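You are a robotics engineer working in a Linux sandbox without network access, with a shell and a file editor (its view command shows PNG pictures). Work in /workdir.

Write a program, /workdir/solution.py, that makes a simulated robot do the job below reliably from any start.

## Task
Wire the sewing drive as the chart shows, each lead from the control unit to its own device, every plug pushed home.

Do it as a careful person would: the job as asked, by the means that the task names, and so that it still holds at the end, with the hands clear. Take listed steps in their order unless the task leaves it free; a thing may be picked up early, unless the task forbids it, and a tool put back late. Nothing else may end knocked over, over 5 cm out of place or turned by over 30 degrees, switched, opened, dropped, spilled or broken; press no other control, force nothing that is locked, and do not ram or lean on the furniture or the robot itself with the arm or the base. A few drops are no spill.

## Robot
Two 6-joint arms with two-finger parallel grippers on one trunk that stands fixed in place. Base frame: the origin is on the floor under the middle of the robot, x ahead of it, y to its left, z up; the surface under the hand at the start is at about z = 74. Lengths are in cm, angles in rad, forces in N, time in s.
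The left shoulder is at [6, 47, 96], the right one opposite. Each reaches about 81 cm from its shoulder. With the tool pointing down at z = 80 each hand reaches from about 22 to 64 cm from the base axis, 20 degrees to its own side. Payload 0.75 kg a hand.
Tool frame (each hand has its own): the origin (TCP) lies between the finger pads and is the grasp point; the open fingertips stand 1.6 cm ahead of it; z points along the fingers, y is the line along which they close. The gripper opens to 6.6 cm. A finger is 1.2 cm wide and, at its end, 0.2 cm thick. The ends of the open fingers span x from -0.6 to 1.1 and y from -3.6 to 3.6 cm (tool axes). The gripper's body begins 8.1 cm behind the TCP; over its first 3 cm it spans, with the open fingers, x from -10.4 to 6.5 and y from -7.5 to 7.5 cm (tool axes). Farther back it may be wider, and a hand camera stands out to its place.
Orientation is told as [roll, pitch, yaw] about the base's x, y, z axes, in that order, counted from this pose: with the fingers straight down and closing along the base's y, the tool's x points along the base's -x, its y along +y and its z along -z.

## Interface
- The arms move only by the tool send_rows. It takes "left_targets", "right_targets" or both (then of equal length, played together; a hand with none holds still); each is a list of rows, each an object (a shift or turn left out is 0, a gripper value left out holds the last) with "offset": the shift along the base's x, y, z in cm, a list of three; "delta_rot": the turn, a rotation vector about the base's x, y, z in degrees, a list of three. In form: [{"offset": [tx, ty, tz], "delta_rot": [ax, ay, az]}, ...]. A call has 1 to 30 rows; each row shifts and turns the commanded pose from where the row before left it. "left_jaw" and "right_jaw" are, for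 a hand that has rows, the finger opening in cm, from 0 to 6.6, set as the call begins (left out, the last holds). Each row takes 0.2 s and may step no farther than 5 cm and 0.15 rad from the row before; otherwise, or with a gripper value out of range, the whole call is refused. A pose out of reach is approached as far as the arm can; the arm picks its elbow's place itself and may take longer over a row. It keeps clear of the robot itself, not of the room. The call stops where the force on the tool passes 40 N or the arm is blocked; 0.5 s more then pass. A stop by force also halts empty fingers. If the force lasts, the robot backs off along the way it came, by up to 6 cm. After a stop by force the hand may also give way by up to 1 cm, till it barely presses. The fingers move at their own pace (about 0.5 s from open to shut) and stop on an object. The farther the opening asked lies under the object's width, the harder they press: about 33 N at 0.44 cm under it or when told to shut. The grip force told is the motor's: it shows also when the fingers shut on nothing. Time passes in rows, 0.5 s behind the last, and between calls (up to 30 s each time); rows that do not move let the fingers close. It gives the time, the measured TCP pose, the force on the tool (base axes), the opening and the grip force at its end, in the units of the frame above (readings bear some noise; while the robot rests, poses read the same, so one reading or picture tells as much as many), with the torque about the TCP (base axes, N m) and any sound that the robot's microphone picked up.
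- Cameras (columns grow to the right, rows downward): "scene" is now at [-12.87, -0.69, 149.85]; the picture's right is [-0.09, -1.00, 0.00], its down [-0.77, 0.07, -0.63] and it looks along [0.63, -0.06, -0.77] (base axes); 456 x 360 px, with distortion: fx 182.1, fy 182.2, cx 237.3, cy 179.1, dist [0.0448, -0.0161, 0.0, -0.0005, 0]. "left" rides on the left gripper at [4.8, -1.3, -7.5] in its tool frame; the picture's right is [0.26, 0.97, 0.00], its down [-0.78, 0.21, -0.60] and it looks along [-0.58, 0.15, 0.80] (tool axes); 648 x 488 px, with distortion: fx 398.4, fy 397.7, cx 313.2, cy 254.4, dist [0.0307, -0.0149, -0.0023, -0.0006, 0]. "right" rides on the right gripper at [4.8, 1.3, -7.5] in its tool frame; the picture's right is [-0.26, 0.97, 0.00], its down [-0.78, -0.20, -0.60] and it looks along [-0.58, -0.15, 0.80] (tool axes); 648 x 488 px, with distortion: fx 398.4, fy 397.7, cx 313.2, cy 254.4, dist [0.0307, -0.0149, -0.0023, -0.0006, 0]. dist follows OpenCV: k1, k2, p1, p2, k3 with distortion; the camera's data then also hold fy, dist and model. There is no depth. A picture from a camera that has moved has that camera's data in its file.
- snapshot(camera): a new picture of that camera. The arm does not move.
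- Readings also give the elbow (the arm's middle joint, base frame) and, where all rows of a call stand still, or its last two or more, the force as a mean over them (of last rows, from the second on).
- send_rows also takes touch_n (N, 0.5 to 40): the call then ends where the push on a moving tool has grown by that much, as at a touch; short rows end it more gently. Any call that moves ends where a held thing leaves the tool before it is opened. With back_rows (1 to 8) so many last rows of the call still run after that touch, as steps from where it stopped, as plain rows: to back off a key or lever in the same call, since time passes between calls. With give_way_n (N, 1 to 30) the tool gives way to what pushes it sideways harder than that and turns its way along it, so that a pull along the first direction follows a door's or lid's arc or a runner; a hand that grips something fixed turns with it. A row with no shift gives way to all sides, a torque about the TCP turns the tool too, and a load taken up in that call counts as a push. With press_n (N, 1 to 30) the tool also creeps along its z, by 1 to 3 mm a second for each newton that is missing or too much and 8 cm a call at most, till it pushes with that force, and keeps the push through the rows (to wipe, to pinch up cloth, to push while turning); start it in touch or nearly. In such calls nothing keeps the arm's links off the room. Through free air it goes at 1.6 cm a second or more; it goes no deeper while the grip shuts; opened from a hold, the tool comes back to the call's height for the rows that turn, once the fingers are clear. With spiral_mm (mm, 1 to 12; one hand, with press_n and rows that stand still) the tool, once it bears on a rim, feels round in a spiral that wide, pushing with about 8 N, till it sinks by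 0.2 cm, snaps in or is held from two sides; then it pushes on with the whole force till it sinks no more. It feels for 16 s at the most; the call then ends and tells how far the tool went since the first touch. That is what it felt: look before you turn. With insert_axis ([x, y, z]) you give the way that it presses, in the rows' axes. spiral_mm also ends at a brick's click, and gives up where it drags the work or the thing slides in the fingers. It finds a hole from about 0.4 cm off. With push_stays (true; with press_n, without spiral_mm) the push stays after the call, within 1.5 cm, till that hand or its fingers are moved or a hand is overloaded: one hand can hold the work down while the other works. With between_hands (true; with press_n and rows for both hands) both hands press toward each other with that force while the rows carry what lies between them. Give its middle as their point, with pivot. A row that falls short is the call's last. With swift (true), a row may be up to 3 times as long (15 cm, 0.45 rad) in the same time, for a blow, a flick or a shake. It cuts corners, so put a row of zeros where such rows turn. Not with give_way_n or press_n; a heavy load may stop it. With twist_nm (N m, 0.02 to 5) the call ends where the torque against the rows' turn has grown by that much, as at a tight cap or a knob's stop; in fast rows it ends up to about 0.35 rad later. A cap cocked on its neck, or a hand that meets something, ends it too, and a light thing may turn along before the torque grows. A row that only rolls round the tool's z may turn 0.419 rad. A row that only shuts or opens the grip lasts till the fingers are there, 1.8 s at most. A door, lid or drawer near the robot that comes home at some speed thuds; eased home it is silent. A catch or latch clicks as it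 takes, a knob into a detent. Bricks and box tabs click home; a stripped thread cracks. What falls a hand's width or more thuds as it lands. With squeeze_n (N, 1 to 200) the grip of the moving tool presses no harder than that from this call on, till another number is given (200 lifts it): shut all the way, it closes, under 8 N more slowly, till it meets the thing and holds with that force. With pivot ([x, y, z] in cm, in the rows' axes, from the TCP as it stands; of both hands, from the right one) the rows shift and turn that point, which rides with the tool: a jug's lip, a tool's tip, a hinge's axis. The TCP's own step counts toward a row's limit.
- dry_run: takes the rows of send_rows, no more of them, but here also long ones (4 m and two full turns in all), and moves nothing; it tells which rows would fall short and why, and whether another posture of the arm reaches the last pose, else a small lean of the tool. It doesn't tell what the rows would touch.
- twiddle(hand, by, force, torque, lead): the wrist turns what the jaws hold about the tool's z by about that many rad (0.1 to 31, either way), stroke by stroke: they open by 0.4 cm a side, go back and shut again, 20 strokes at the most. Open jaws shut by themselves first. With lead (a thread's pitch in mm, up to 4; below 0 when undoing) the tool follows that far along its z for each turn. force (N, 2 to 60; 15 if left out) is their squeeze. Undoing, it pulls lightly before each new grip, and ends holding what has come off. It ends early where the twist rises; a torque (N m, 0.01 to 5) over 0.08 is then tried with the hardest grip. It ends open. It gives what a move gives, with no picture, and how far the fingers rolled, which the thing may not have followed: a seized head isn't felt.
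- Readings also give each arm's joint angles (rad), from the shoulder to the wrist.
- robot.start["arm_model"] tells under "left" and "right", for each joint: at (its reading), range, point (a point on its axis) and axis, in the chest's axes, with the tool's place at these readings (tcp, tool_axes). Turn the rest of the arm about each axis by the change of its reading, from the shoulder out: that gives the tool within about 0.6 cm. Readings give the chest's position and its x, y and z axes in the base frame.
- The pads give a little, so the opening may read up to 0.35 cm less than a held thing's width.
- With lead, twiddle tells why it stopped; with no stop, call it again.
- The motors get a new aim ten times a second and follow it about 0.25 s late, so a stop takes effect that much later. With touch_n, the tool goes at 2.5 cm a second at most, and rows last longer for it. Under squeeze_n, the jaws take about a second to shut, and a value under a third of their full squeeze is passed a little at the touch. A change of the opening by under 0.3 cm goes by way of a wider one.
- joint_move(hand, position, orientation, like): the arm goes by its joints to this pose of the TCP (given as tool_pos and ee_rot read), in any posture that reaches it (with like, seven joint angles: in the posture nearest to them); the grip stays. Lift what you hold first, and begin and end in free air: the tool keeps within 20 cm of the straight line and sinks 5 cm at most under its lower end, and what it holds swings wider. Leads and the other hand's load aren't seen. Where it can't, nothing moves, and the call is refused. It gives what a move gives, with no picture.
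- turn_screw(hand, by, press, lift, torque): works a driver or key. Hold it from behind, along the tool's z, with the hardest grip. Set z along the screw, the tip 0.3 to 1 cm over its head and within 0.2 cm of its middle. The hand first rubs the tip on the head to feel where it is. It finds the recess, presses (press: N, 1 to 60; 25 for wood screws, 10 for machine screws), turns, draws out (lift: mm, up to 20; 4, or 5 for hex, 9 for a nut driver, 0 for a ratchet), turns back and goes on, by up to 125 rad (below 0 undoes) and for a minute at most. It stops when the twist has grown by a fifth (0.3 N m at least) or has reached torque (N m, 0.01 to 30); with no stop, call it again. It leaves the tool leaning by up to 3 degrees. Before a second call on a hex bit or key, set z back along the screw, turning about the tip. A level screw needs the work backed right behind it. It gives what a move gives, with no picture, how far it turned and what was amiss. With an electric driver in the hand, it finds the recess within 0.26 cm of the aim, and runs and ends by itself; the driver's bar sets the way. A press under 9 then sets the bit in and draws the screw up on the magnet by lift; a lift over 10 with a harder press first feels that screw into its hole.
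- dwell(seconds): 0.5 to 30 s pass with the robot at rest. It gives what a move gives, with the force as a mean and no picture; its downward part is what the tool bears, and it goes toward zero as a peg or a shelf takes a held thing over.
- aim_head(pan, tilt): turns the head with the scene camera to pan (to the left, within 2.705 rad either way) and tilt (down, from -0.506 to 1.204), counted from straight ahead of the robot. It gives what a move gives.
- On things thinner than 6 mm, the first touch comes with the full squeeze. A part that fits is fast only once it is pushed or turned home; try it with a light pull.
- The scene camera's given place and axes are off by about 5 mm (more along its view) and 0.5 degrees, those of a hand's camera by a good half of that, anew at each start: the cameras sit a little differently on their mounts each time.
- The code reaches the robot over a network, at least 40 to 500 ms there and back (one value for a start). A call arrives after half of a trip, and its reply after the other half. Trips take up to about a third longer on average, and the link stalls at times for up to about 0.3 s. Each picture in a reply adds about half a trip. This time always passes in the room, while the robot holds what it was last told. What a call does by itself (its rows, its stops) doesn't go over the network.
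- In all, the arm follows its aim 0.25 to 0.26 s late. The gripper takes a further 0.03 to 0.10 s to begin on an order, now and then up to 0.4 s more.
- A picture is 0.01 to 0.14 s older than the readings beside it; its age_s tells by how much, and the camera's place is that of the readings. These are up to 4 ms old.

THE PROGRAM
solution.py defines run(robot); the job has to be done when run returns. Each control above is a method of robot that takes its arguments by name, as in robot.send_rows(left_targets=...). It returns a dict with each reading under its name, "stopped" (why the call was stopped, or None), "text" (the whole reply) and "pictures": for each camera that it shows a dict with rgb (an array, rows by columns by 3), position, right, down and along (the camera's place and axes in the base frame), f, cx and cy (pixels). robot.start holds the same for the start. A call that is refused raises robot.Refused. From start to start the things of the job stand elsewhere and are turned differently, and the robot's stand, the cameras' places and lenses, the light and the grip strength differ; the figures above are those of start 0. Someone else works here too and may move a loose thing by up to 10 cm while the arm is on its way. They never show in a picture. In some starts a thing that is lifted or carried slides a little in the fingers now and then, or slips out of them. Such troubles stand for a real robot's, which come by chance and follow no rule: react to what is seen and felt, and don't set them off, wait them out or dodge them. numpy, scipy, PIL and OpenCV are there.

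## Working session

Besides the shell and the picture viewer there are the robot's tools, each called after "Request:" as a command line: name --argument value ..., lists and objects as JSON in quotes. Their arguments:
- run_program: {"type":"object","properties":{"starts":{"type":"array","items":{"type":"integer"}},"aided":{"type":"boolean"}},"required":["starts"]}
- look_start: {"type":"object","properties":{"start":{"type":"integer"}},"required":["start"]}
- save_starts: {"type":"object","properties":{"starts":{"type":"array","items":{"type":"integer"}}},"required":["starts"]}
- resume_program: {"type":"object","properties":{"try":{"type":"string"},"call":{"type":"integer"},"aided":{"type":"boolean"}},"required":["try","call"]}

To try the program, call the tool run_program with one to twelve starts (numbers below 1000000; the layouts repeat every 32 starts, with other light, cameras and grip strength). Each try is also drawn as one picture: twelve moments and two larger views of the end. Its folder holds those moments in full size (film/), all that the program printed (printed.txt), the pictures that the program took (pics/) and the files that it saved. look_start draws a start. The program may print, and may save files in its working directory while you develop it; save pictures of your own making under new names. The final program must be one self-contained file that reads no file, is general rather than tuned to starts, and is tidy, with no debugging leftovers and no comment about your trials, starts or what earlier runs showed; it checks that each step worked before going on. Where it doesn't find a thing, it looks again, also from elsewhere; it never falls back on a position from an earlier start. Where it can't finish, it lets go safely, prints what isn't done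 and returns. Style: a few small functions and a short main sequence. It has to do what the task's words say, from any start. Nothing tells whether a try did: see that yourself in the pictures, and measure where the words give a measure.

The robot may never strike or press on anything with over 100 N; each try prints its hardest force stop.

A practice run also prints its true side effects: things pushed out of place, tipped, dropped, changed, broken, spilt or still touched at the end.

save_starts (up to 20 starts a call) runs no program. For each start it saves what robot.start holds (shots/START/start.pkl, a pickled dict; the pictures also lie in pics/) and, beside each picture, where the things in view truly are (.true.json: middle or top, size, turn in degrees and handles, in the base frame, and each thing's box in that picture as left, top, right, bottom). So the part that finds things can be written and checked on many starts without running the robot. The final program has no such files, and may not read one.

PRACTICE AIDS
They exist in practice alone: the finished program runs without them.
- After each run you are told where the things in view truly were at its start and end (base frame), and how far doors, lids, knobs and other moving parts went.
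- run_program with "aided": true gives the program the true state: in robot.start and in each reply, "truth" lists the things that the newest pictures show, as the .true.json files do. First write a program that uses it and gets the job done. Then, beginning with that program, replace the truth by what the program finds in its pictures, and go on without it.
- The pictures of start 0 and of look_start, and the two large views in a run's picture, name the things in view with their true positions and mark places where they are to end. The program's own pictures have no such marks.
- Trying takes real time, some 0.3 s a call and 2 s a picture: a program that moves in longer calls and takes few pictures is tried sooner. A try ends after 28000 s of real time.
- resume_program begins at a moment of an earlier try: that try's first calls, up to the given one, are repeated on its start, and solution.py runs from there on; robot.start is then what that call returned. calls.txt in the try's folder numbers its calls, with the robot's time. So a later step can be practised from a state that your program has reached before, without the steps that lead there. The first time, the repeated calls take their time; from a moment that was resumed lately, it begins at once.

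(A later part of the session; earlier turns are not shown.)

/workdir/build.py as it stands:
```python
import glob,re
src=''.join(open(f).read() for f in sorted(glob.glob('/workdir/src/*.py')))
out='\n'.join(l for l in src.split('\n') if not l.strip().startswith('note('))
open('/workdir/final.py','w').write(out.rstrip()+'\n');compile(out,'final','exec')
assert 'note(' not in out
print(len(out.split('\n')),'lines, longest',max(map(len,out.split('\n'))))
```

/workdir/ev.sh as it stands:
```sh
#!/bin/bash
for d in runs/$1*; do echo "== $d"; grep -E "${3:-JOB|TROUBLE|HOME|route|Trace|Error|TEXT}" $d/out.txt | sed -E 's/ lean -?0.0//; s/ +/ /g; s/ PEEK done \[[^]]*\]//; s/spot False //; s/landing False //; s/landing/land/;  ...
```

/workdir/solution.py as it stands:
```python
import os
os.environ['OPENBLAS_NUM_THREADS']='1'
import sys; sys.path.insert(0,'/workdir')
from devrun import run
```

Request:
run_program --starts '[96,97,98,99,101,102,104,106,107,109,110,111]' --aided true

```text
start 96: the program ran to its end; ended at 1235 s after 628 calls; force stops 0; side effects: none; picture: runs/031_start96/film.png
truly, at the start (base frame, cm): yellow lead middle [39.9, -23.2, 74.3]; yellow plug middle [36.1, -36.6, 74.7], turned 172.0 degrees; yellow plug middle [39.9, -37.1, 74.7], turned 172.0 degrees; red lead middle [32.7, -40.9, 74.3]; red plug middle [25.5, -30.2, 74.7], turned 25.0 degrees; red plug middle [28.9, -28.6, 74.7], turned 25.0 degrees; blue lead middle [45.7, 16.1, 74.3]; blue plug middle [42.0, 4.8, 74.7], turned 147.0 degrees; blue plug middle [45.2, 2.7, 74.7], turned 147.0 degrees; green lead middle [32.2, 25.0, 74.3]; green plug middle [28.0, 38.3, 74.7], turned 10.0 degrees; green plug middle [31.8, 39.0, 74.7], turned 10.0 degrees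; white lead middle [31.1, -18.2, 74.3]; white plug middle [37.5, -7.0, 74.7], turned -38.0 degrees; white plug middle [40.5, -9.3, 74.7], turned -38.0 degrees; wiring chart middle [64.9, -11.5, 87.3], turned -90.0 degrees
truly, at the end (base frame, cm): yellow lead middle [37.4, 15.9, 76.2]; yellow plug middle [46.9, 30.0, 77.2], turned -89.0 degrees; yellow plug middle [46.9, 1.4, 77.2], turned -90.0 degrees; red lead middle [34.0, 6.6, 75.2]; red plug middle [45.8, 15.5, 77.2], turned -90.0 degrees; red plug middle [45.9, -2.8, 77.2], turned -90.0 degrees; blue lead middle [36.0, -19.3, 77.6]; blue plug middle [46.1, -27.0, 77.3], turned -90.0 degrees; blue plug middle [46.0, -7.0, 77.2], turned 91.0 degrees; green lead middle [35.1, -25.0, 75.8]; green plug middle [47.0, -37.5, 77.2], turned -90.0 degrees; green plug middle [47.0, -11.2, 77.2], turned 90.0 degrees; white lead middle [36.7, -30.3, 75.6]; white plug middle [45.9, -46.4, 77.2], turned -93.0 degrees; white plug middle [45.9, -15.5, 77.2], turned 92.0 degrees
the right arm fell short: out of reach
all plugs are home

start 97: the program ran to its end; ended at 1628 s after 819 calls; force stops 1, the hardest at 40 N; side effects: none; picture: runs/031_start97/film.png
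truly, at the start (base frame, cm): yellow lead middle [38.9, -20.2, 74.4]; yellow plug middle [41.8, -33.2, 74.7], turned -157.0 degrees; yellow plug middle [45.5, -33.0, 74.7], turned -156.0 degrees; red lead middle [32.6, -17.7, 74.3]; red plug middle [30.8, -5.4, 74.7], turned -17.0 degrees; red plug middle [36.5, -4.7, 74.7], turned 4.0 degrees; blue lead middle [37.3, 30.2, 74.4]; blue plug middle [34.6, 17.3, 74.7], turned 171.0 degrees; blue plug middle [37.5, 17.2, 74.7], turned 174.0 degrees; green lead middle [34.8, 33.6, 74.3]; green plug middle [37.2, 47.5, 74.7], turned -17.0 degrees; green plug middle [40.7, 46.0, 74.8], turned -16.0 degrees; white lead middle [28.8, -5.9, 74.3]; white plug middle [32.0, 4.8, 74.7], turned 2.0 degrees; white plug middle [35.8, 5.0, 74.7], turned 2.0 degrees; wiring chart middle [64.9, -1.5, 87.3], turned -90.0 degrees
truly, at the end (base frame, cm): yellow lead middle [36.1, 24.5, 76.6]; yellow plug middle [47.0, 11.4, 77.2], turned -90.0 degrees; yellow plug middle [47.0, 40.0, 77.2], turned 89.0 degrees; red lead middle [34.3, 15.1, 76.0]; red plug middle [45.8, 7.3, 77.1], turned 89.0 degrees; red plug middle [45.9, 25.5, 77.1], turned -89.0 degrees; blue lead middle [34.4, -6.1, 75.8]; blue plug middle [46.1, 3.1, 77.2], turned 89.0 degrees; blue plug middle [46.1, -17.0, 77.2], turned -90.0 degrees; green lead middle [37.7, -13.2, 75.5]; green plug middle [46.9, -27.5, 77.2], turned -90.0 degrees; green plug middle [46.9, -1.2, 77.2], turned -90.0 degrees; white lead middle [37.8, -19.4, 75.3]; white plug middle [45.9, -5.4, 77.0], turned -89.0 degrees; white plug middle [45.9, -36.4, 77.2], turned -93.0 degrees
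the red plug is no longer where it was seen
the fingers did not close squarely on the red plug alone
the right arm fell short: stopped in row 5 (right hand): the held thing left the tool; the commanded pose is now the measured one
the right arm fell short: stopped in row 6 (right hand): the force on the tool passed its limit at 40 N (the readings are from after the stop); the commanded pose is now the measured one
the fingers did not close squarely on the blue plug alone
all plugs are home

start 98: the program ran to its end; ended at 1535 s after 688 calls; force stops 0; side effects: none; picture: runs/031_start98/film.png
truly, at the start (base frame, cm): yellow lead middle [45.7, -22.1, 74.3]; yellow plug middle [42.6, -35.7, 74.7], turned 175.0 degrees; yellow plug middle [46.4, -36.0, 74.7], turned 175.0 degrees; red lead middle [45.3, -17.8, 74.5]; red plug middle [41.8, -6.1, 74.7], turned 23.0 degrees; red plug middle [45.3, -4.6, 74.7], turned 23.0 degrees; blue lead middle [40.3, 29.5, 74.3]; blue plug middle [43.5, 16.7, 74.7], turned -158.0 degrees; blue plug middle [47.0, 18.2, 74.7], turned -158.0 degrees; green lead middle [27.8, 29.7, 74.3]; green plug middle [30.4, 43.4, 74.7], turned -18.0 degrees; green plug middle [34.0, 42.2, 74.7], turned -18.0 degrees; white lead middle [35.7, -2.1, 74.3]; white plug middle [31.1, 10.0, 74.7], turned 13.0 degrees; white plug middle [34.8, 10.8, 74.7], turned 13.0 degrees; wiring chart middle [69.9, -1.5, 87.3], turned -90.0 degrees
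truly, at the end (base frame, cm): yellow lead middle [40.5, 25.6, 75.9]; yellow plug middle [51.9, 40.0, 77.2], turned 90.0 degrees; yellow plug middle [52.0, 11.4, 77.2], turned 90.0 degrees; red lead middle [39.4, 15.0, 76.8]; red plug middle [50.9, 7.1, 77.2], turned -87.0 degrees; red plug middle [50.8, 25.4, 77.2], turned 93.0 degrees; blue lead middle [40.6, -10.4, 76.8]; blue plug middle [51.1, 3.0, 77.2], turned -89.0 degrees; blue plug middle [51.2, -17.0, 77.2], turned 90.0 degrees; green lead middle [40.3, -14.6, 75.4]; green plug middle [51.9, -27.5, 77.2], turned 90.0 degrees; green plug middle [51.9, -1.2, 77.2], turned -90.0 degrees; white lead middle [41.1, -20.3, 77.5]; white plug middle [50.9, -36.4, 77.2], turned 88.0 degrees; white plug middle [50.9, -5.4, 77.3], turned -143.0 degrees
the left arm fell short: out of reach
all plugs are home

start 99: the program ran to its end; ended at 1494 s after 742 calls; force stops 0; side effects: none; picture: runs/031_start99/film.png
truly, at the start (base frame, cm): yellow lead middle [48.4, -23.1, 74.3]; yellow plug middle [46.0, -36.6, 74.7], turned 172.0 degrees; yellow plug middle [49.7, -37.1, 74.7], turned 172.0 degrees; red lead middle [32.1, -34.4, 74.3]; red plug middle [28.6, -21.9, 74.7], turned 7.0 degrees; red plug middle [32.4, -21.5, 74.7], turned 7.0 degrees; blue lead middle [47.3, 29.6, 74.3]; blue plug middle [41.0, 18.0, 74.7], turned 160.0 degrees; blue plug middle [44.6, 16.7, 74.7], turned 160.0 degrees; green lead middle [38.7, 26.7, 74.3]; green plug middle [36.2, 39.8, 74.7], turned 15.0 degrees; green plug middle [39.9, 40.8, 74.7], turned 15.0 degrees; white lead middle [36.2, -6.9, 74.3]; white plug middle [28.8, 3.7, 74.7], turned 26.0 degrees; white plug middle [32.3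, 5.4, 74.7], turned 26.0 degrees; wiring chart middle [69.9, -6.5, 87.3], turned -90.0 degrees
truly, at the end (base frame, cm): yellow lead middle [40.7, 21.2, 76.0]; yellow plug middle [51.9, 35.0, 77.2], turned 90.0 degrees; red lead middle [39.6, 11.4, 75.2]; red plug middle [50.9, 20.5, 77.1], turned -90.0 degrees; blue plug middle [51.1, -22.0, 77.1], turned -89.0 degrees; green lead middle [40.9, -19.0, 75.5]; green plug middle [52.0, -32.5, 77.2], turned -90.0 degrees; white lead middle [41.3, -26.0, 75.4]; white plug middle [50.9, -41.5, 77.2], turned -91.0 degrees
the blue plug sits too awkwardly in the fingers
the fingers did not close squarely on the red plug alone
all plugs are home

start 101: the program ran to its end; ended at 1201 s after 618 calls; force stops 0; side effects: none; picture: runs/031_start101/film.png
truly, at the start (base frame, cm): yellow lead middle [42.6, -25.7, 74.3]; yellow plug middle [40.6, -39.5, 74.7], turned 180.0 degrees; yellow plug middle [44.4, -39.5, 74.7], turned 179.0 degrees; red lead middle [37.0, -22.9, 74.3]; red plug middle [38.1, -10.1, 74.7], turned -13.0 degrees; red plug middle [41.7, -10.9, 74.7], turned -16.0 degrees; blue lead middle [42.2, 19.9, 74.3]; blue plug middle [45.8, 7.3, 74.7], turned -156.0 degrees; blue plug middle [49.3, 8.8, 74.7], turned -156.0 degrees; green lead middle [43.8, 32.4, 74.3]; green plug middle [38.3, 45.2, 74.7], turned 16.0 degrees; green plug middle [42.0, 46.2, 74.7], turned 16.0 degrees; white lead middle [33.3, -12.7, 74.3]; white plug middle [30.2, -1.0, 74.7], turned 22.0 degrees; white plug middle [33.7, 0.4, 74.7], turned 22.0 degrees; wiring chart middle [69.9, -6.5, 87.3], turned -90.0 degrees
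truly, at the end (base frame, cm): yellow lead middle [41.7, 21.1, 76.5]; yellow plug middle [51.9, 6.4, 77.2], turned 90.0 degrees; yellow plug middle [51.9, 35.0, 77.2], turned -89.0 degrees; red lead middle [41.5, 13.0, 75.2]; red plug middle [50.8, 2.2, 77.2], turned -90.0 degrees; red plug middle [50.9, 20.5, 77.1], turned -90.0 degrees; blue lead middle [45.0, -13.3, 75.0]; blue plug middle [51.0, -2.0, 77.2], turned -90.0 degrees; blue plug middle [51.0, -22.0, 77.2], turned -90.0 degrees; green lead middle [41.0, -19.8, 76.4]; green plug middle [52.0, -6.2, 77.2], turned 90.0 degrees; green plug middle [51.9, -32.5, 77.2], turned 90.0 degrees; white lead middle [41.9, -25.4, 76.2]; white plug middle [51.0, -41.4, 77.2], turned 89.0 degrees; white plug middle [50.9, -10.4, 77.2], turned -90.0 degrees
all plugs are home

start 102: the program ran to its end; ended at 1423 s after 661 calls; force stops 1, the hardest at 40 N; side effects: none; picture: runs/031_start102/film.png
truly, at the start (base frame, cm): yellow lead middle [47.8, -17.6, 74.4]; yellow plug middle [44.4, -31.0, 74.7], turned 177.0 degrees; yellow plug middle [48.1, -31.7, 74.7], turned 178.0 degrees; red lead middle [33.8, -40.5, 74.3]; red plug middle [32.3, -27.6, 74.7], turned -1.0 degrees; red plug middle [36.1, -27.7, 74.7], turned -1.0 degrees; blue lead middle [41.5, 30.8, 74.3]; blue plug middle [39.9, 17.8, 74.7], turned -179.0 degrees; blue plug middle [43.7, 17.9, 74.7], turned -179.0 degrees; green lead middle [26.9, 12.1, 74.2]; green plug middle [28.7, 25.9, 74.7], turned -15.0 degrees; green plug middle [32.4, 24.9, 74.7], turned -15.0 degrees; white lead middle [43.5, -14.2, 74.3]; white plug middle [38.8, -2.0, 74.7], turned 13.0 degrees; white plug middle [42.2, -1.6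, 74.7], turned 13.0 degrees; wiring chart middle [69.9, -6.5, 87.3], turned -90.0 degrees
truly, at the end (base frame, cm): yellow lead middle [40.6, 20.9, 75.6]; yellow plug middle [51.9, 35.0, 77.2], turned 90.0 degrees; yellow plug middle [52.0, 6.4, 77.2], turned 90.0 degrees; red lead middle [39.1, 10.1, 75.2]; red plug middle [50.8, 20.5, 77.2], turned -90.0 degrees; blue lead middle [40.7, -13.0, 76.1]; green lead middle [42.2, -19.3, 75.8]; green plug middle [52.0, -32.5, 77.2], turned -90.0 degrees; white lead middle [43.8, -25.8, 76.1]; white plug middle [50.9, -41.4, 77.2], turned -91.0 degrees
the fingers did not close squarely on the red plug alone
all plugs are home

start 104: the program ran to its end; ended at 1163 s after 625 calls; force stops 0; side effects: none; picture: runs/031_start104/film.png
truly, at the start (base frame, cm): yellow lead middle [41.8, -11.9, 74.8]; yellow plug middle [43.5, -20.6, 74.7], turned -146.0 degrees; yellow plug middle [46.6, -18.5, 74.7], turned -146.0 degrees; red lead middle [38.7, -19.1, 74.3]; red plug middle [38.4, -6.2, 74.7], turned -7.0 degrees; red plug middle [42.0, -6.5, 74.7], turned -6.0 degrees; blue lead middle [47.9, 28.8, 74.3]; blue plug middle [46.1, 14.9, 74.7], turned 180.0 degrees; blue plug middle [50.3, 17.0, 74.7], turned 171.0 degrees; green lead middle [45.7, 37.3, 74.5]; green plug middle [39.0, 47.7, 74.7], turned 10.0 degrees; green plug middle [42.0, 52.0, 74.7], turned 20.0 degrees; white lead middle [33.9, 4.1, 74.3]; white plug middle [28.6, 15.9, 74.7], turned 16.0 degrees; white plug middle [32.3, 17.0, 74.7], turned 16.0 degrees; wiring chart middle [69.9, -1.5, 87.3], turned -90.0 degrees
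truly, at the end (base frame, cm): yellow lead middle [42.1, 25.8, 75.7]; yellow plug middle [51.9, 11.4, 77.2], turned -90.0 degrees; yellow plug middle [51.9, 40.0, 77.2], turned -90.0 degrees; red lead middle [39.1, 15.9, 74.9]; red plug middle [50.9, 25.5, 77.2], turned -89.0 degrees; red plug middle [50.9, 7.3, 77.2], turned -92.0 degrees; blue lead middle [40.6, -6.8, 75.3]; blue plug middle [51.0, 3.0, 77.2], turned -88.0 degrees; blue plug middle [51.0, -16.9, 77.2], turned -91.0 degrees; green lead middle [40.3, -14.7, 76.4]; green plug middle [52.0, -1.2, 77.2], turned 90.0 degrees; green plug middle [52.0, -27.5, 77.2], turned -90.0 degrees; white lead middle [41.4, -21.1, 75.2]; white plug middle [50.9, -5.4, 77.2], turned -91.0 degrees; white plug middle [50.9, -36.4, 77.2], turned -91.0 degrees
the white plug sits too awkwardly in the fingers
all plugs are home

start 106: the program ran to its end; ended at 1315 s after 643 calls; force stops 2, the hardest at 40 N; side effects: none; picture: runs/031_start106/film.png
truly, at the start (base frame, cm): yellow lead middle [47.6, -15.1, 74.3]; yellow plug middle [42.5, -27.9, 74.7], turned 162.0 degrees; yellow plug middle [46.1, -29.1, 74.7], turned 162.0 degrees; red lead middle [37.7, -40.1, 74.3]; red plug middle [33.5, -27.9, 74.7], turned 11.0 degrees; red plug middle [37.2, -27.2, 74.7], turned 10.0 degrees; blue lead middle [35.5, 25.7, 74.3]; blue plug middle [34.9, 12.3, 74.7], turned -175.0 degrees; blue plug middle [38.5, 13.1, 74.7], turned -169.0 degrees; green lead middle [36.8, 26.3, 74.4]; green plug middle [30.5, 39.7, 74.8], turned 19.0 degrees; green plug middle [34.5, 39.0, 74.8], turned 21.0 degrees; white lead middle [37.8, -4.9, 74.3]; white plug middle [43.6, 6.7, 74.7], turned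 -35.0 degrees; white plug middle [46.7, 4.5, 74.7], turned -35.0 degrees; wiring chart middle [69.9, -6.5, 87.3], turned -90.0 degrees
truly, at the end (base frame, cm): yellow lead middle [40.6, 20.6, 76.1]; yellow plug middle [51.9, 35.0, 77.2], turned 91.0 degrees; red lead middle [39.0, 10.9, 75.5]; red plug middle [50.9, 20.5, 77.2], turned 90.0 degrees; blue lead middle [40.5, -10.6, 76.4]; blue plug middle [51.1, -22.0, 77.2], turned -90.0 degrees; green lead middle [40.3, -19.7, 76.5]; green plug middle [51.9, -6.2, 77.2], turned 90.0 degrees; green plug middle [51.9, -32.5, 77.2], turned -91.0 degrees; white lead middle [42.1, -25.3, 75.7]; white plug middle [50.9, -41.4, 77.2], turned -92.0 degrees; white plug middle [50.9, -10.4, 77.2], turned 90.0 degrees
all plugs are home

start 107: the program ran to its end; ended at 1383 s after 655 calls; force stops 2, the hardest at 40 N; side effects: none; picture: runs/031_start107/film.png
truly, at the start (base frame, cm): yellow lead middle [45.2, -3.4, 74.3]; yellow plug middle [46.4, -15.0, 74.7], turned 163.0 degrees; yellow plug middle [50.0, -16.0, 74.7], turned 163.0 degrees; red lead middle [35.8, -23.9, 74.3]; red plug middle [32.0, -11.5, 74.7], turned 9.0 degrees; red plug middle [35.8, -10.9, 74.7], turned 9.0 degrees; blue lead middle [44.7, 28.7, 74.3]; blue plug middle [38.0, 17.4, 74.7], turned 158.0 degrees; blue plug middle [41.5, 15.9, 74.7], turned 158.0 degrees; green lead middle [33.0, 31.8, 74.3]; green plug middle [33.4, 45.7, 74.7], turned -9.0 degrees; green plug middle [37.1, 45.1, 74.7], turned -9.0 degrees; white lead middle [47.6, -4.2, 74.6]; white plug middle [41.2, 6.1, 74.7], turned 32.0 degrees; white plug middle [44.4, 8.1, 74.7], turned 32.0 degrees
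truly, at the end (base frame, cm): yellow lead middle [43.8, 28.1, 76.2]; yellow plug middle [52.0, 45.0, 77.2], turned 90.0 degrees; red lead middle [42.7, 24.4, 76.2]; red plug middle [50.9, 30.5, 77.2], turned -90.0 degrees; blue lead middle [39.3, -2.6, 75.8]; blue plug middle [51.0, -12.0, 77.2], turned -90.0 degrees; green lead middle [47.8, -10.8, 76.4]; green plug middle [51.9, -22.5, 77.2], turned 89.0 degrees; white lead middle [41.1, -16.1, 75.2]; white plug middle [50.8, -31.5, 77.2], turned -90.0 degrees
the fingers did not close squarely on the red plug alone
the fingers did not close squarely on the blue plug alone
all plugs are home

start 109: the program ran to its end; ended at 1417 s after 642 calls; force stops 0; side effects: none; picture: runs/031_start109/film.png
truly, at the start (base frame, cm): yellow lead middle [36.8, -17.1, 75.8]; yellow plug middle [32.8, -29.3, 74.7], turned 164.0 degrees; yellow plug middle [36.4, -30.3, 74.7], turned 164.0 degrees; red lead middle [32.6, -17.0, 74.3]; red plug middle [36.8, -4.7, 74.7], turned -27.0 degrees; red plug middle [40.2, -6.5, 74.7], turned -27.0 degrees; blue lead middle [31.0, 29.6, 74.3]; blue plug middle [37.5, 18.2, 74.7], turned -142.0 degrees; blue plug middle [40.5, 20.5, 74.7], turned -142.0 degrees; green lead middle [35.8, 38.2, 74.3]; green plug middle [28.2, 49.9, 74.7], turned 26.0 degrees; green plug middle [31.6, 51.5, 74.7], turned 25.0 degrees; white lead middle [33.8, -3.9, 74.4]; white plug middle [33.0, 7.5, 74.7], turned 21.0 degrees; white plug middle [36.6, 8.9, 74.7], turned 21.0 degrees; wiring chart middle [64.9, -1.5, 87.3], turned -90.0 degrees
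truly, at the end (base frame, cm): yellow lead middle [36.5, 26.6, 76.6]; yellow plug middle [46.9, 11.4, 77.2], turned -90.0 degrees; yellow plug middle [46.9, 40.0, 77.2], turned -90.0 degrees; red lead middle [38.0, 16.6, 75.1]; red plug middle [45.9, 7.2, 77.2], turned -90.0 degrees; red plug middle [45.9, 25.5, 77.2], turned -90.0 degrees; blue lead middle [34.8, -6.6, 75.8]; blue plug middle [46.0, 3.0, 77.2], turned 90.0 degrees; blue plug middle [46.1, -17.0, 77.2], turned -90.0 degrees; green lead middle [37.6, -14.5, 75.6]; green plug middle [47.0, -27.5, 77.2], turned -91.0 degrees; green plug middle [47.0, -1.2, 77.2], turned -90.0 degrees; white lead middle [36.5, -20.5, 75.2]; white plug middle [45.9, -5.4, 77.2], turned -89.0 degrees; white plug middle [45.9, -36.4, 77.2], turned -92.0 degrees
all plugs are home

start 110: the program ran to its end; ended at 1440 s after 762 calls; force stops 0; side effects: none; picture: runs/031_start110/film.png
truly, at the start (base frame, cm): yellow lead middle [39.5, -35.4, 74.3]; yellow plug middle [36.4, -49.0, 74.7], turned 175.0 degrees; yellow plug middle [40.2, -49.3, 74.7], turned 175.0 degrees; red lead middle [25.9, -39.8, 74.3]; red plug middle [24.4, -27.0, 74.7], turned -2.0 degrees; red plug middle [28.2, -27.1, 74.7], turned -2.0 degrees; blue lead middle [37.0, 24.2, 74.3]; blue plug middle [35.9, 11.1, 74.7], turned -176.0 degrees; blue plug middle [39.7, 11.3, 74.7], turned -176.0 degrees; green lead middle [25.6, 12.8, 74.3]; green plug middle [25.8, 26.7, 74.7], turned -8.0 degrees; green plug middle [29.5, 26.1, 74.7], turned -8.0 degrees; white lead middle [37.0, -15.4, 74.3]; white plug middle [32.4, -3.3, 74.7], turned 12.0 degrees; white plug middle [36.2, -2.5, 74.7], turned 12.0 degrees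; wiring chart middle [65.1, -10.6, 87.3], turned -89.0 degrees
truly, at the end (base frame, cm): yellow lead middle [35.8, 15.6, 75.9]; yellow plug middle [47.0, 30.0, 77.2], turned 90.0 degrees; yellow plug middle [47.0, 1.4, 77.2], turned 92.0 degrees; red lead middle [40.8, 8.3, 77.4]; red plug middle [45.9, 15.5, 77.2], turned -91.0 degrees; red plug middle [45.9, -2.9, 77.2], turned -88.0 degrees; blue lead middle [35.2, -18.5, 76.6]; blue plug middle [46.1, -7.0, 77.2], turned -89.0 degrees; blue plug middle [46.0, -27.0, 77.2], turned 90.0 degrees; green lead middle [35.1, -24.6, 76.2]; green plug middle [46.9, -11.2, 77.2], turned -90.0 degrees; green plug middle [47.0, -37.5, 77.2], turned -91.0 degrees; white lead middle [38.5, -31.8, 75.7]; white plug middle [45.9, -46.5, 77.2], turned -91.0 degrees; white plug middle [46.0, -15.4, 77.2], turned -90.0 degrees
the white plug sits too awkwardly in the fingers
the red plug has slipped out of the fingers
all plugs are home

start 111: the program ran to its end; ended at 1313 s after 674 calls; force stops 0; side effects: none; picture: runs/031_start111/film.png
truly, at the start (base frame, cm): yellow lead middle [36.5, -34.6, 74.3]; yellow plug middle [38.5, -48.4, 74.7], turned -163.0 degrees; yellow plug middle [42.1, -47.2, 74.7], turned -168.0 degrees; red lead middle [39.7, -34.6, 74.3]; red plug middle [39.1, -21.8, 74.7], turned -6.0 degrees; red plug middle [41.6, -21.8, 74.7], turned -1.0 degrees; blue lead middle [34.6, 11.7, 74.3]; blue plug middle [28.0, 0.7, 74.7], turned 163.0 degrees; blue plug middle [31.5, -1.3, 74.7], turned 156.0 degrees; green lead middle [35.8, 14.4, 74.5]; green plug middle [33.0, 28.6, 74.7], turned 1.0 degrees; green plug middle [39.8, 27.8, 74.7], turned -1.0 degrees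; white lead middle [30.1, -20.4, 74.3]; white plug middle [33.1, -7.8, 74.7], turned -21.0 degrees; white plug middle [36.6, -9.1, 74.7], turned -22.0 degrees; wiring chart middle [64.9, -16.5, 87.3], turned -90.0 degrees
truly, at the end (base frame, cm): yellow lead middle [38.1, 11.1, 76.4]; yellow plug middle [46.8, 25.0, 77.2], turned 90.0 degrees; red lead middle [37.0, 2.2, 75.6]; red plug middle [45.8, 10.4, 77.2], turned -89.0 degrees; blue lead middle [38.8, -25.4, 76.2]; blue plug middle [46.1, -32.0, 77.2], turned -91.0 degrees; green lead middle [35.3, -29.0, 75.1]; green plug middle [46.9, -42.5, 77.2], turned -90.0 degrees; white lead middle [39.4, -35.0, 75.3]; white plug middle [45.9, -51.5, 77.3], turned -92.0 degrees
the fingers did not close squarely on the red plug alone
the fingers did not close squarely on the red plug alone
all plugs are home
```

```bash
cd /workdir; ./ev.sh 031 120 "TROUBLE|route|Trace|Error|stopped" | grep -v "reversed\|replan\|TEXT"; for d in runs/031*; do echo -n "$(grep -c JOB $d/out.txt) "; grep "PEEK end" $d/out.txt | sed -E 's/ t(88|89|90|91|92)\)/)/g; s/ y-?[0-9]+\)/)/g; s/ 3.2\)/)/g; s/PEEK end None//' | cut -c1-230; done
```

```text
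== runs/031_start101
== runs/031_start102
427 TROUBLE the fingers did not close squarely on the red plug alone
== runs/031_start104
390 TROUBLE the white plug sits too awkwardly in the fingers
== runs/031_start106
368 push 12.97 [-0. -0.01 -0.05 0.25 0.05 0.19] [-4.8 3.5 2.4] stopped False
369 push 9.97 [-0.01 -0.03 -0.06 1.02 0.11 0.41] [-3.3 2.8 3. ] stopped False
== runs/031_start107
311 push 11.11 [ 0.1 -0.07 -0.05 0.58 -0.17 -0.35] [ 1.8 -1.6 3.6] stopped False
312 push 8.11 [ 0.11 -0.06 -0.03 1.04 0.16 -0.13] [-1.7 2.2 2.7] stopped False
426 TROUBLE the fingers did not close squarely on the red plug alone
517 TROUBLE the fingers did not close squarely on the blue plug alone
== runs/031_start109
== runs/031_start110
338 TROUBLE the white plug sits too awkwardly in the fingers
517 TROUBLE the red plug has slipped out of the fingers
== runs/031_start111
1 route 24 0.03
343 TROUBLE the fingers did not close squarely on the red plug alone
372 TROUBLE the fingers did not close squarely on the red plug alone
== runs/031_start96
75 route 24 0.61
310 TROUBLE short: out of reach
313 route 24 0.34
== runs/031_start97
120 TROUBLE the red plug is no longer where it was seen
134 TROUBLE the fingers did not close squarely on the red plug alone
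568 TROUBLE short: stopped in row 5 (right hand): the held thing left the tool
598 TROUBLE short: stopped in row 6 (right hand): the force on the tool passed its limit at 40 N (the readings are from 
676 TROUBLE the fingers did not close squarely on the blue plug alone
== runs/031_start98
459 TROUBLE short: out of reach
== runs/031_start99
99 TROUBLE the blue plug sits too awkwardly in the fingers
542 TROUBLE the fingers did not close squarely on the red plug alone
14 618  y(-0.6 8.4) y(-0.6 37.0) r(-1.7 4.2) r(-1.6 22.5 3.1 y0 t93) b(-1.5 0.0) b(-1.5 -20.0) g(-0.5 -4.2) g(-0.6 -30.5) w(-1.5 -39.4) w(-1.6 -8.4)
15 661  y(-0.6 37.0) y(-0.5 8.4) r(-1.7 22.5) r(-1.7 4.2) b(-1.4 0.0) g(-0.5 -30.5) g(-0.5 -4.2) w(-1.6 -39.4) w(-1.6 -8.4)
14 625  y(-0.6 8.4) y(-0.6 37.0) r(-1.6 22.5) r(-1.6 4.3) b(-1.5 0.0) b(-1.5 -19.9) g(-0.5 -4.2) g(-0.5 -30.5) w(-1.6 -8.4) w(-1.6 -39.4)
15 643  y(-0.6 37.0) y(-0.6 8.4) r(-1.6 4.3) r(-1.6 22.5) b(-1.4 0.0) b(-1.4 -20.0) g(-0.6 -4.2) g(-0.6 -30.5) w(-1.6 -39.4) w(-1.6 -8.4)
17 655  y(0.9 36.5) r(-0.4 22.0) r(-0.8 3.7 3.3) b(-1.1 -20.5) b(-0.6 -0.5) g(0.2 -4.7) g(-0.4 -31.0) w(-1.1 -8.9) w(-1.6 -40.0)
14 642  y(-0.6 8.4) y(-0.6 37.0) r(-1.6 4.2) r(-1.6 22.5) b(-1.5 0.0) b(-1.4 -20.0) g(-0.5 -30.5) g(-0.5 -4.2) w(-1.6 -8.4) w(-1.6 -39.4)
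18 762  y(0.0 36.4) y(-0.5 7.8) r(-1.3 21.9) r(-1.7 3.5) b(-1.5 -0.6) b(-2.0 -20.6) g(-0.8 -4.8) g(-1.2 -31.1) w(-2.4 -40.1) w(-1.8 -9.0)
19 674  y(-0.6 8.4) y(-0.7 37.0) r(-1.7 4.3) r(-1.7 22.4) b(-1.4 -20.0) g(-0.6 -4.2) g(-0.6 -30.5) w(-1.6 -39.5 3.3) w(-1.5 -8.4)
15 628  y(-0.6 37.0) y(-0.6 8.4) r(-1.7 22.5) r(-1.6 4.2) b(-1.4 -20.0 3.3) b(-1.5 0.0) g(-0.5 -30.5) g(-0.5 -4.2) w(-1.6 -39.4) w(-1.6 -8.5)
22 819  y(-0.5 8.4) y(-0.5 37.0) r(-1.7 4.3 3.1 y179 t93) r(-1.6 22.5 3.1) b(-1.4 0.1) b(-1.4 -20.0) g(-0.6 -30.5) g(-0.6 -4.2) w(-1.6 -8.4 3.0 y1 t95) w(-1.6 -39.4)
17 688  y(-0.6 37.0) y(-0.5 8.4) r(-1.6 4.1) r(-1.7 22.4) b(-1.4 0.0) b(-1.3 -20.0) g(-0.6 -30.5) g(-0.6 -4.2) w(-1.6 -39.4) w(-1.6 -8.4 3.3)
19 742  y(-0.6 37.0) y(-0.5 8.4) r(-1.6 4.2) r(-1.6 22.5 3.1) b(-1.4 0.0) b(-1.4 -20.0 3.1) g(-0.5 -30.5) g(-0.5 -4.2) w(-1.6 -8.4) w(-1.6 -39.5)
```

```bash
cd /workdir && python build.py && cp final.py solution.py && wc -l solution.py && sed -n 1,200p solution.py
```

```text
1937 lines, longest 120
1936 solution.py
"""Wires the sewing drive as its chart shows.

Places are in cm in the bench frame: the origin lies on the table under the
middle of the control unit's front, x points into that front, y left, z up.
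Poses are 4 x 4 matrices.
"""
from collections import namedtuple
from copy import copy
from itertools import combinations, permutations, product

import cv2
import numpy as np
from scipy.optimize import linear_sum_assignment
from scipy.spatial import ConvexHull
from scipy.spatial.transform import Rotation

X, Y, Z = np.eye(3)
DOWN = np.diag([-1.0, 1.0, -1.0])   # the tool's axes with the fingers straight down


class Trouble(Exception):
    """A step did not work out."""


# ---------------------------------------------------------------- geometry

def turn(vector):
    return cv2.Rodrigues(np.asarray(vector, float))[0]


def turn_of(matrix):
    return Rotation.from_matrix(matrix).as_rotvec()


def unit(v):
    return v / np.maximum(np.linalg.norm(v, axis=-1, keepdims=True), 1e-9)


def wrap(angle):
    return (angle + np.pi) % (2 * np.pi) - np.pi


def ramp(x, low, high):
    return np.clip((x - low) / (high - low), 0, 1)


def pose(place=(0, 0, 0), axes=np.eye(3)):
    T = np.eye(4)
    T[:3, :3], T[:3, 3] = axes, place
    return T


def inverse(T):
    return pose(-T[:3, :3].T @ T[:3, 3], T[:3, :3].T)


def apply(T, points):
    return np.asarray(points, float) @ T[:3, :3].T + T[:3, 3]


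def shifted(T, by):
    return pose(T[:3, 3] + by, T[:3, :3])


def nudged(T, step):
    """T shifted by step[:3] and turned about its own place by step[3:]."""
    return pose(T[:3, 3] + step[:3], turn(step[3:]) @ T[:3, :3])


def gap(A, B):
    """The step that takes pose B to pose A."""
    return np.r_[A[:3, 3] - B[:3, 3], turn_of(A[:3, :3] @ B[:3, :3].T)]


def line(start, goal, stride):
    """Poses at most stride apart on the straight way to goal."""
    step = gap(goal, start)
    count = int(max(np.linalg.norm(step[:3]), 25 * np.linalg.norm(step[3:])) / stride - 0.01) + 1
    return [nudged(start, step * k / count) for k in range(1, count + 1)]


def apart(A, B):
    return np.linalg.norm(A[:3, 3] - B[:3, 3])


def tool_pose(place, yaw=0.0, pitch=0.0, roll=0.0):
    """Fingers down, then leant sideways by roll and ahead by pitch, then turned by yaw."""
    return pose(place, turn(yaw * Z) @ turn(roll * X) @ turn(-pitch * Y) @ DOWN)


# ---------------------------------------------------------------- the drive's parts

SOCKET_Z = 3.2
PLATE = (1.405, 1.11)   # half width and height of a socket's plate
HOLES = {"jack": (0.36,), "flat": (0.76, 0.28), "square": (0.65, 0.445), "barrel": (0.315,)}
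Box = namedtuple("Box", "y half_width height dark")
Circuit = namedtuple("Circuit", "name kind unit_y device")
CONTROL_UNIT = Box(0.0, 11.35, 7.43, True)
CIRCUITS = [   # in the order of the chart's rows
    Circuit("pedal", "jack", 8.4, Box(37.0, 4.1, 6.37, True)),
    Circuit("motor", "flat", 4.2, Box(22.5, 4.9, 6.3, False)),
    Circuit("panel", "square", 0.0, Box(-20.0, 4.6, 6.35, False)),
    Circuit("needle", "jack", -4.2, Box(-30.5, 2.68, 6.3, False)),
    Circuit("lamp", "barrel", -8.4, Box(-39.5, 2.8, 6.33, True)),
]
BOXES = [CONTROL_UNIT] + [c.device for c in CIRCUITS]
BOX_DEPTH = 5.0
CHART = pose((7.7, -4.57, 0.6), turn(np.radians(30) * Y))
CHART_ROWS = 23.5 - 3.735 * np.arange(5)
CHART_PLUGS = (7.15, -5.35)
TABLE_EDGE_X = -28.0


def outline(y, z, half_y, half_z, bright_outside, slack, sides="lrtb", step=0.35, trim=0.15):
    """Points on a rectangle in the plane x = 0; a row is place, tangent, bright side, slack."""
    rows = []
    for side in sides:
        out = {"l": Y, "r": -Y, "t": Z, "b": -Z}[side]
        along, reach, half = (Z, half_y, half_z) if side in "lr" else (Y, half_z, half_y)
        for s in np.linspace(trim - half, half - trim, max(2, int(2 * half / step))):
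            place = y * Y + z * Z + reach * out + s * along
            rows.append(np.r_[place, along, out if bright_outside else -out, slack])
    return rows


def socket_edges(y, kind, dark_box):
    rows = outline(y, SOCKET_Z, *PLATE, not dark_box, 0.01 if dark_box else 0.02)
    hole = HOLES[kind]
    if len(hole) == 2:
        return rows + outline(y, SOCKET_Z, *hole, True, 0.01, step=0.2, trim=0.1)
    spokes = [turn(a * X) @ Y for a in np.arange(12) * np.pi / 6]
    return rows + [np.r_[y * Y + SOCKET_Z * Z + hole[0] * s, np.cross(X, s), s, 0.01] for s in spokes]


def chart_edges():
    rows = outline(13.88, 16.0, 5.45, 9.7, True, 0.03, "lb", 0.7, 0.7)
    rows += outline(0.05, 15.0, 21.0, 15.0, False, 0.05, "lr", 1.5, 0.7)
    for v in CHART_ROWS:
        rows += outline(13.88, v + 1.85, 5.45, 0.85, True, 0.03, "r", 0.6)
        rows += outline(-12.9, v, 6.35, 1.57, True, 0.03, "tbr", 1.0, 0.7)
        rows += outline(0.9, v, 5.0, 0.37, True, 0.04, "b", 0.7, 0.7)
        for u in CHART_PLUGS:
            rows += outline(u, v, 1.25, 0.85, True, 0.04, "tb", 0.6, 0.35)
    rows, axes = np.array(rows), CHART[:3, :3].T
    return np.c_[apply(CHART, rows[:, :3]), rows[:, 3:6] @ axes, rows[:, 6:9] @ axes, rows[:, 9]]


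def drive_edges():
    rows = []
    for c in CIRCUITS:
        rows += socket_edges(c.unit_y, c.kind, True) + socket_edges(c.device.y, c.kind, c.device.dark)
    for b in BOXES:
        foot = 0.2 if b.dark else 0.31
        rows += outline(b.y, (b.height + foot) / 2, b.half_width, (b.height - foot) / 2, b.dark, 0.06, "lrb", 0.6, 0.4)
        rows += outline(b.y, b.height / 2, b.half_width, b.height / 2 - 0.12, True, 0.1, "t", 0.8, 0.4)
    return np.array(rows)


DRIVE_EDGES, CHART_EDGES = drive_edges(), chart_edges()

# One finger as convex parts in the tool frame, y counted outward from its pad.
FINGER = [
    np.array([(-0.62, 0, 1.65), (0.62, 0, 1.65), (-0.62, 0.25, 1.65), (0.62, 0.25, 1.65),
              (-1.25, 0, -3), (-1.25, 2.0, -3), (1.8, 0, -3), (1.8, 2.0, -3),
              (-1.8, 0, -7), (-1.8, 3, -7), (2.0, 0.2, -5.5), (2.0, 2.3, -5.5)]),
    np.array([(1.9 + 0.95 * np.cos(a), y, -4.9 + 0.95 * np.sin(a))
              for a in np.arange(12) * np.pi / 6 for y in (0.5, 2.5)]
             + [(2, 0.9, -6.6), (1, 3.2, -6.6), (2, 3.2, -6.6)]),
]
FINGER_FACES = [ConvexHull(part).equations for part in FINGER]


def block(low, high, step=1.2):
    """Points on the faces of a box."""
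    points = np.array(list(product(*[np.linspace(a, b, int((b - a) / step) + 2) for a, b in zip(low, high)])))
    return points[((points == low) | (points == high)).any(1)]


# The rest of the hand in the tool frame: its rail, its camera, the housing opposite that, and the wrist.
HAND = np.concatenate([block((-2.5, -7.5, -11), (3, 7.5, -8.1)), block((3, -3, -12), (7, 3, -7)),
                       block((-10.4, -2.2, -14.5), (-2.5, 2.2, -9)), block((-3, -3, -21), (3, 3, -11), 2.5)])
HAND_CORNERS = np.c_[HAND, np.ones(len(HAND))][ConvexHull(HAND).vertices]
FINGER_POINTS = np.concatenate([s * FINGER[0][:4] + (1 - s) * FINGER[0][[4, 6, 5, 7]] for s in np.linspace(0.2, 0.8, 4)]
                               + FINGER)
# What stands on the bench, each as its lowest and highest corner: the boxes with a margin at their brows,
# the treadle, the motor, the sensor's knob, the lamp's neck and head, and the leaning chart in steps.
FIXTURES = [((x, b.y - b.half_width, z), (BOX_DEPTH + 0.5, b.y + b.half_width, b.height + 0.1))
            for b in BOXES for x, z in ((0, 0), (-0.5, b.height - 0.6))] + [
    ((0, 32.5, 0), (24, 41.5, 7)), ((5, 14, 0), (16, 32, 11.5)), ((0.4, -32.6, 0), (4.6, -28.4, 9.6)),
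    ((1.6, -40.4, 0), (3.4, -38.6, 24)), ((4, -43, 14), (20, -31, 26)),
] + [((5.6 + 0.577 * z, -30, z), (40, 21, z + 4)) for z in range(0, 28, 4)]


# ---------------------------------------------------------------- pictures

def slopes_of(image):
    return np.stack([cv2.Sobel(image, -1, 1, 0), cv2.Sobel(image, -1, 0, 1)], -1) / 8


class View:
```

Request:
run_program --starts '[130,135]'

```text
start 130: the program ran to its end; ended at 1410 s after 662 calls; force stops 0; side effects: none; picture: runs/032_start130/film.png
truly, at the start (base frame, cm): yellow lead middle [45.7, -22.1, 74.3]; yellow plug middle [42.6, -35.7, 74.7], turned 175.0 degrees; yellow plug middle [46.4, -36.0, 74.7], turned 175.0 degrees; red lead middle [45.3, -17.8, 74.5]; red plug middle [41.8, -6.1, 74.7], turned 23.0 degrees; red plug middle [45.3, -4.6, 74.7], turned 23.0 degrees; blue lead middle [40.3, 29.5, 74.3]; blue plug middle [43.5, 16.7, 74.7], turned -158.0 degrees; blue plug middle [47.0, 18.2, 74.7], turned -158.0 degrees; green lead middle [27.8, 29.7, 74.3]; green plug middle [30.4, 43.4, 74.7], turned -18.0 degrees; green plug middle [34.0, 42.2, 74.7], turned -18.0 degrees; white lead middle [35.7, -2.1, 74.3]; white plug middle [31.1, 10.0, 74.7], turned 13.0 degrees; white plug middle [34.8, 10.8, 74.7], turned 13.0 degrees; wiring chart middle [69.9, -1.5, 87.3], turned -90.0 degrees
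truly, at the end (base frame, cm): yellow lead middle [41.6, 25.7, 76.2]; yellow plug middle [52.0, 40.0, 77.2], turned 90.0 degrees; red lead middle [39.4, 16.6, 76.3]; red plug middle [50.9, 25.5, 77.2], turned 90.0 degrees; blue lead middle [40.1, -7.0, 75.8]; blue plug middle [51.1, 3.0, 77.2], turned -90.0 degrees; green lead middle [41.1, -14.3, 76.4]; green plug middle [51.9, -27.5, 77.2], turned 90.0 degrees; white lead middle [42.0, -20.9, 77.0]; white plug middle [50.9, -36.5, 77.2], turned 92.0 degrees
all plugs are home

start 135: the program ran to its end; ended at 1248 s after 553 calls; force stops 0; side effects: none; picture: runs/032_start135/film.png
truly, at the start (base frame, cm): yellow lead middle [33.3, -14.6, 74.3]; yellow plug middle [40.5, -26.7, 74.7], turned -142.0 degrees; yellow plug middle [43.3, -24.2, 74.7], turned -142.0 degrees; red lead middle [31.9, -26.5, 74.3]; red plug middle [24.3, -16.1, 74.7], turned 28.0 degrees; red plug middle [27.6, -14.3, 74.7], turned 28.0 degrees; blue lead middle [38.1, 35.9, 74.4]; blue plug middle [39.9, 25.5, 74.7], turned -155.0 degrees; blue plug middle [43.3, 27.1, 74.7], turned -155.0 degrees; green lead middle [33.4, 32.5, 74.3]; green plug middle [32.7, 46.4, 74.7], turned -5.0 degrees; green plug middle [36.5, 46.1, 74.7], turned -5.0 degrees; white lead middle [33.3, -4.4, 74.4]; white plug middle [30.4, 8.1, 74.7], turned 9.0 degrees; white plug middle [33.7, 8.6, 74.7], turned 5.0 degrees; wiring chart middle [64.1, -4.6, 87.3], turned -88.0 degrees
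truly, at the end (base frame, cm): yellow lead middle [36.0, 25.3, 75.3]; yellow plug middle [46.9, 40.0, 77.2], turned -90.0 degrees; yellow plug middle [46.9, 11.4, 77.2], turned 90.0 degrees; red lead middle [35.6, 18.8, 77.4]; red plug middle [45.8, 25.5, 77.2], turned -90.0 degrees; red plug middle [45.9, 7.2, 77.2], turned 90.0 degrees; blue lead middle [39.1, -5.1, 75.8]; blue plug middle [46.1, 3.0, 77.2], turned -89.0 degrees; blue plug middle [46.0, -16.9, 77.2], turned -91.0 degrees; green lead middle [35.4, -13.7, 76.0]; green plug middle [46.9, -1.2, 77.2], turned -90.0 degrees; green plug middle [46.9, -27.5, 77.2], turned 90.0 degrees; white lead middle [36.5, -21.0, 75.1]; white plug middle [45.9, -5.3, 77.1], turned -91.0 degrees; white plug middle [45.9, -36.5, 77.2], turned -91.0 degrees
all plugs are home
```

```bash
cd /workdir && cmp final.py solution.py && ls runs | tail -5; cat runs/032_start130/printed.txt; cat runs/032_start135/printed.txt; ls runs/032_start130/film
```

```text
031_start97
031_start98
031_start99
032_start130
032_start135
all plugs are home
all plugs are home
00_0s.png
01_44s.png
02_95s.png
03_137s.png
04_224s.png
05_308s.png
06_502s.png
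07_694s.png
08_910s.png
09_1066s.png
10_1261s.png
11_1410s.png
```

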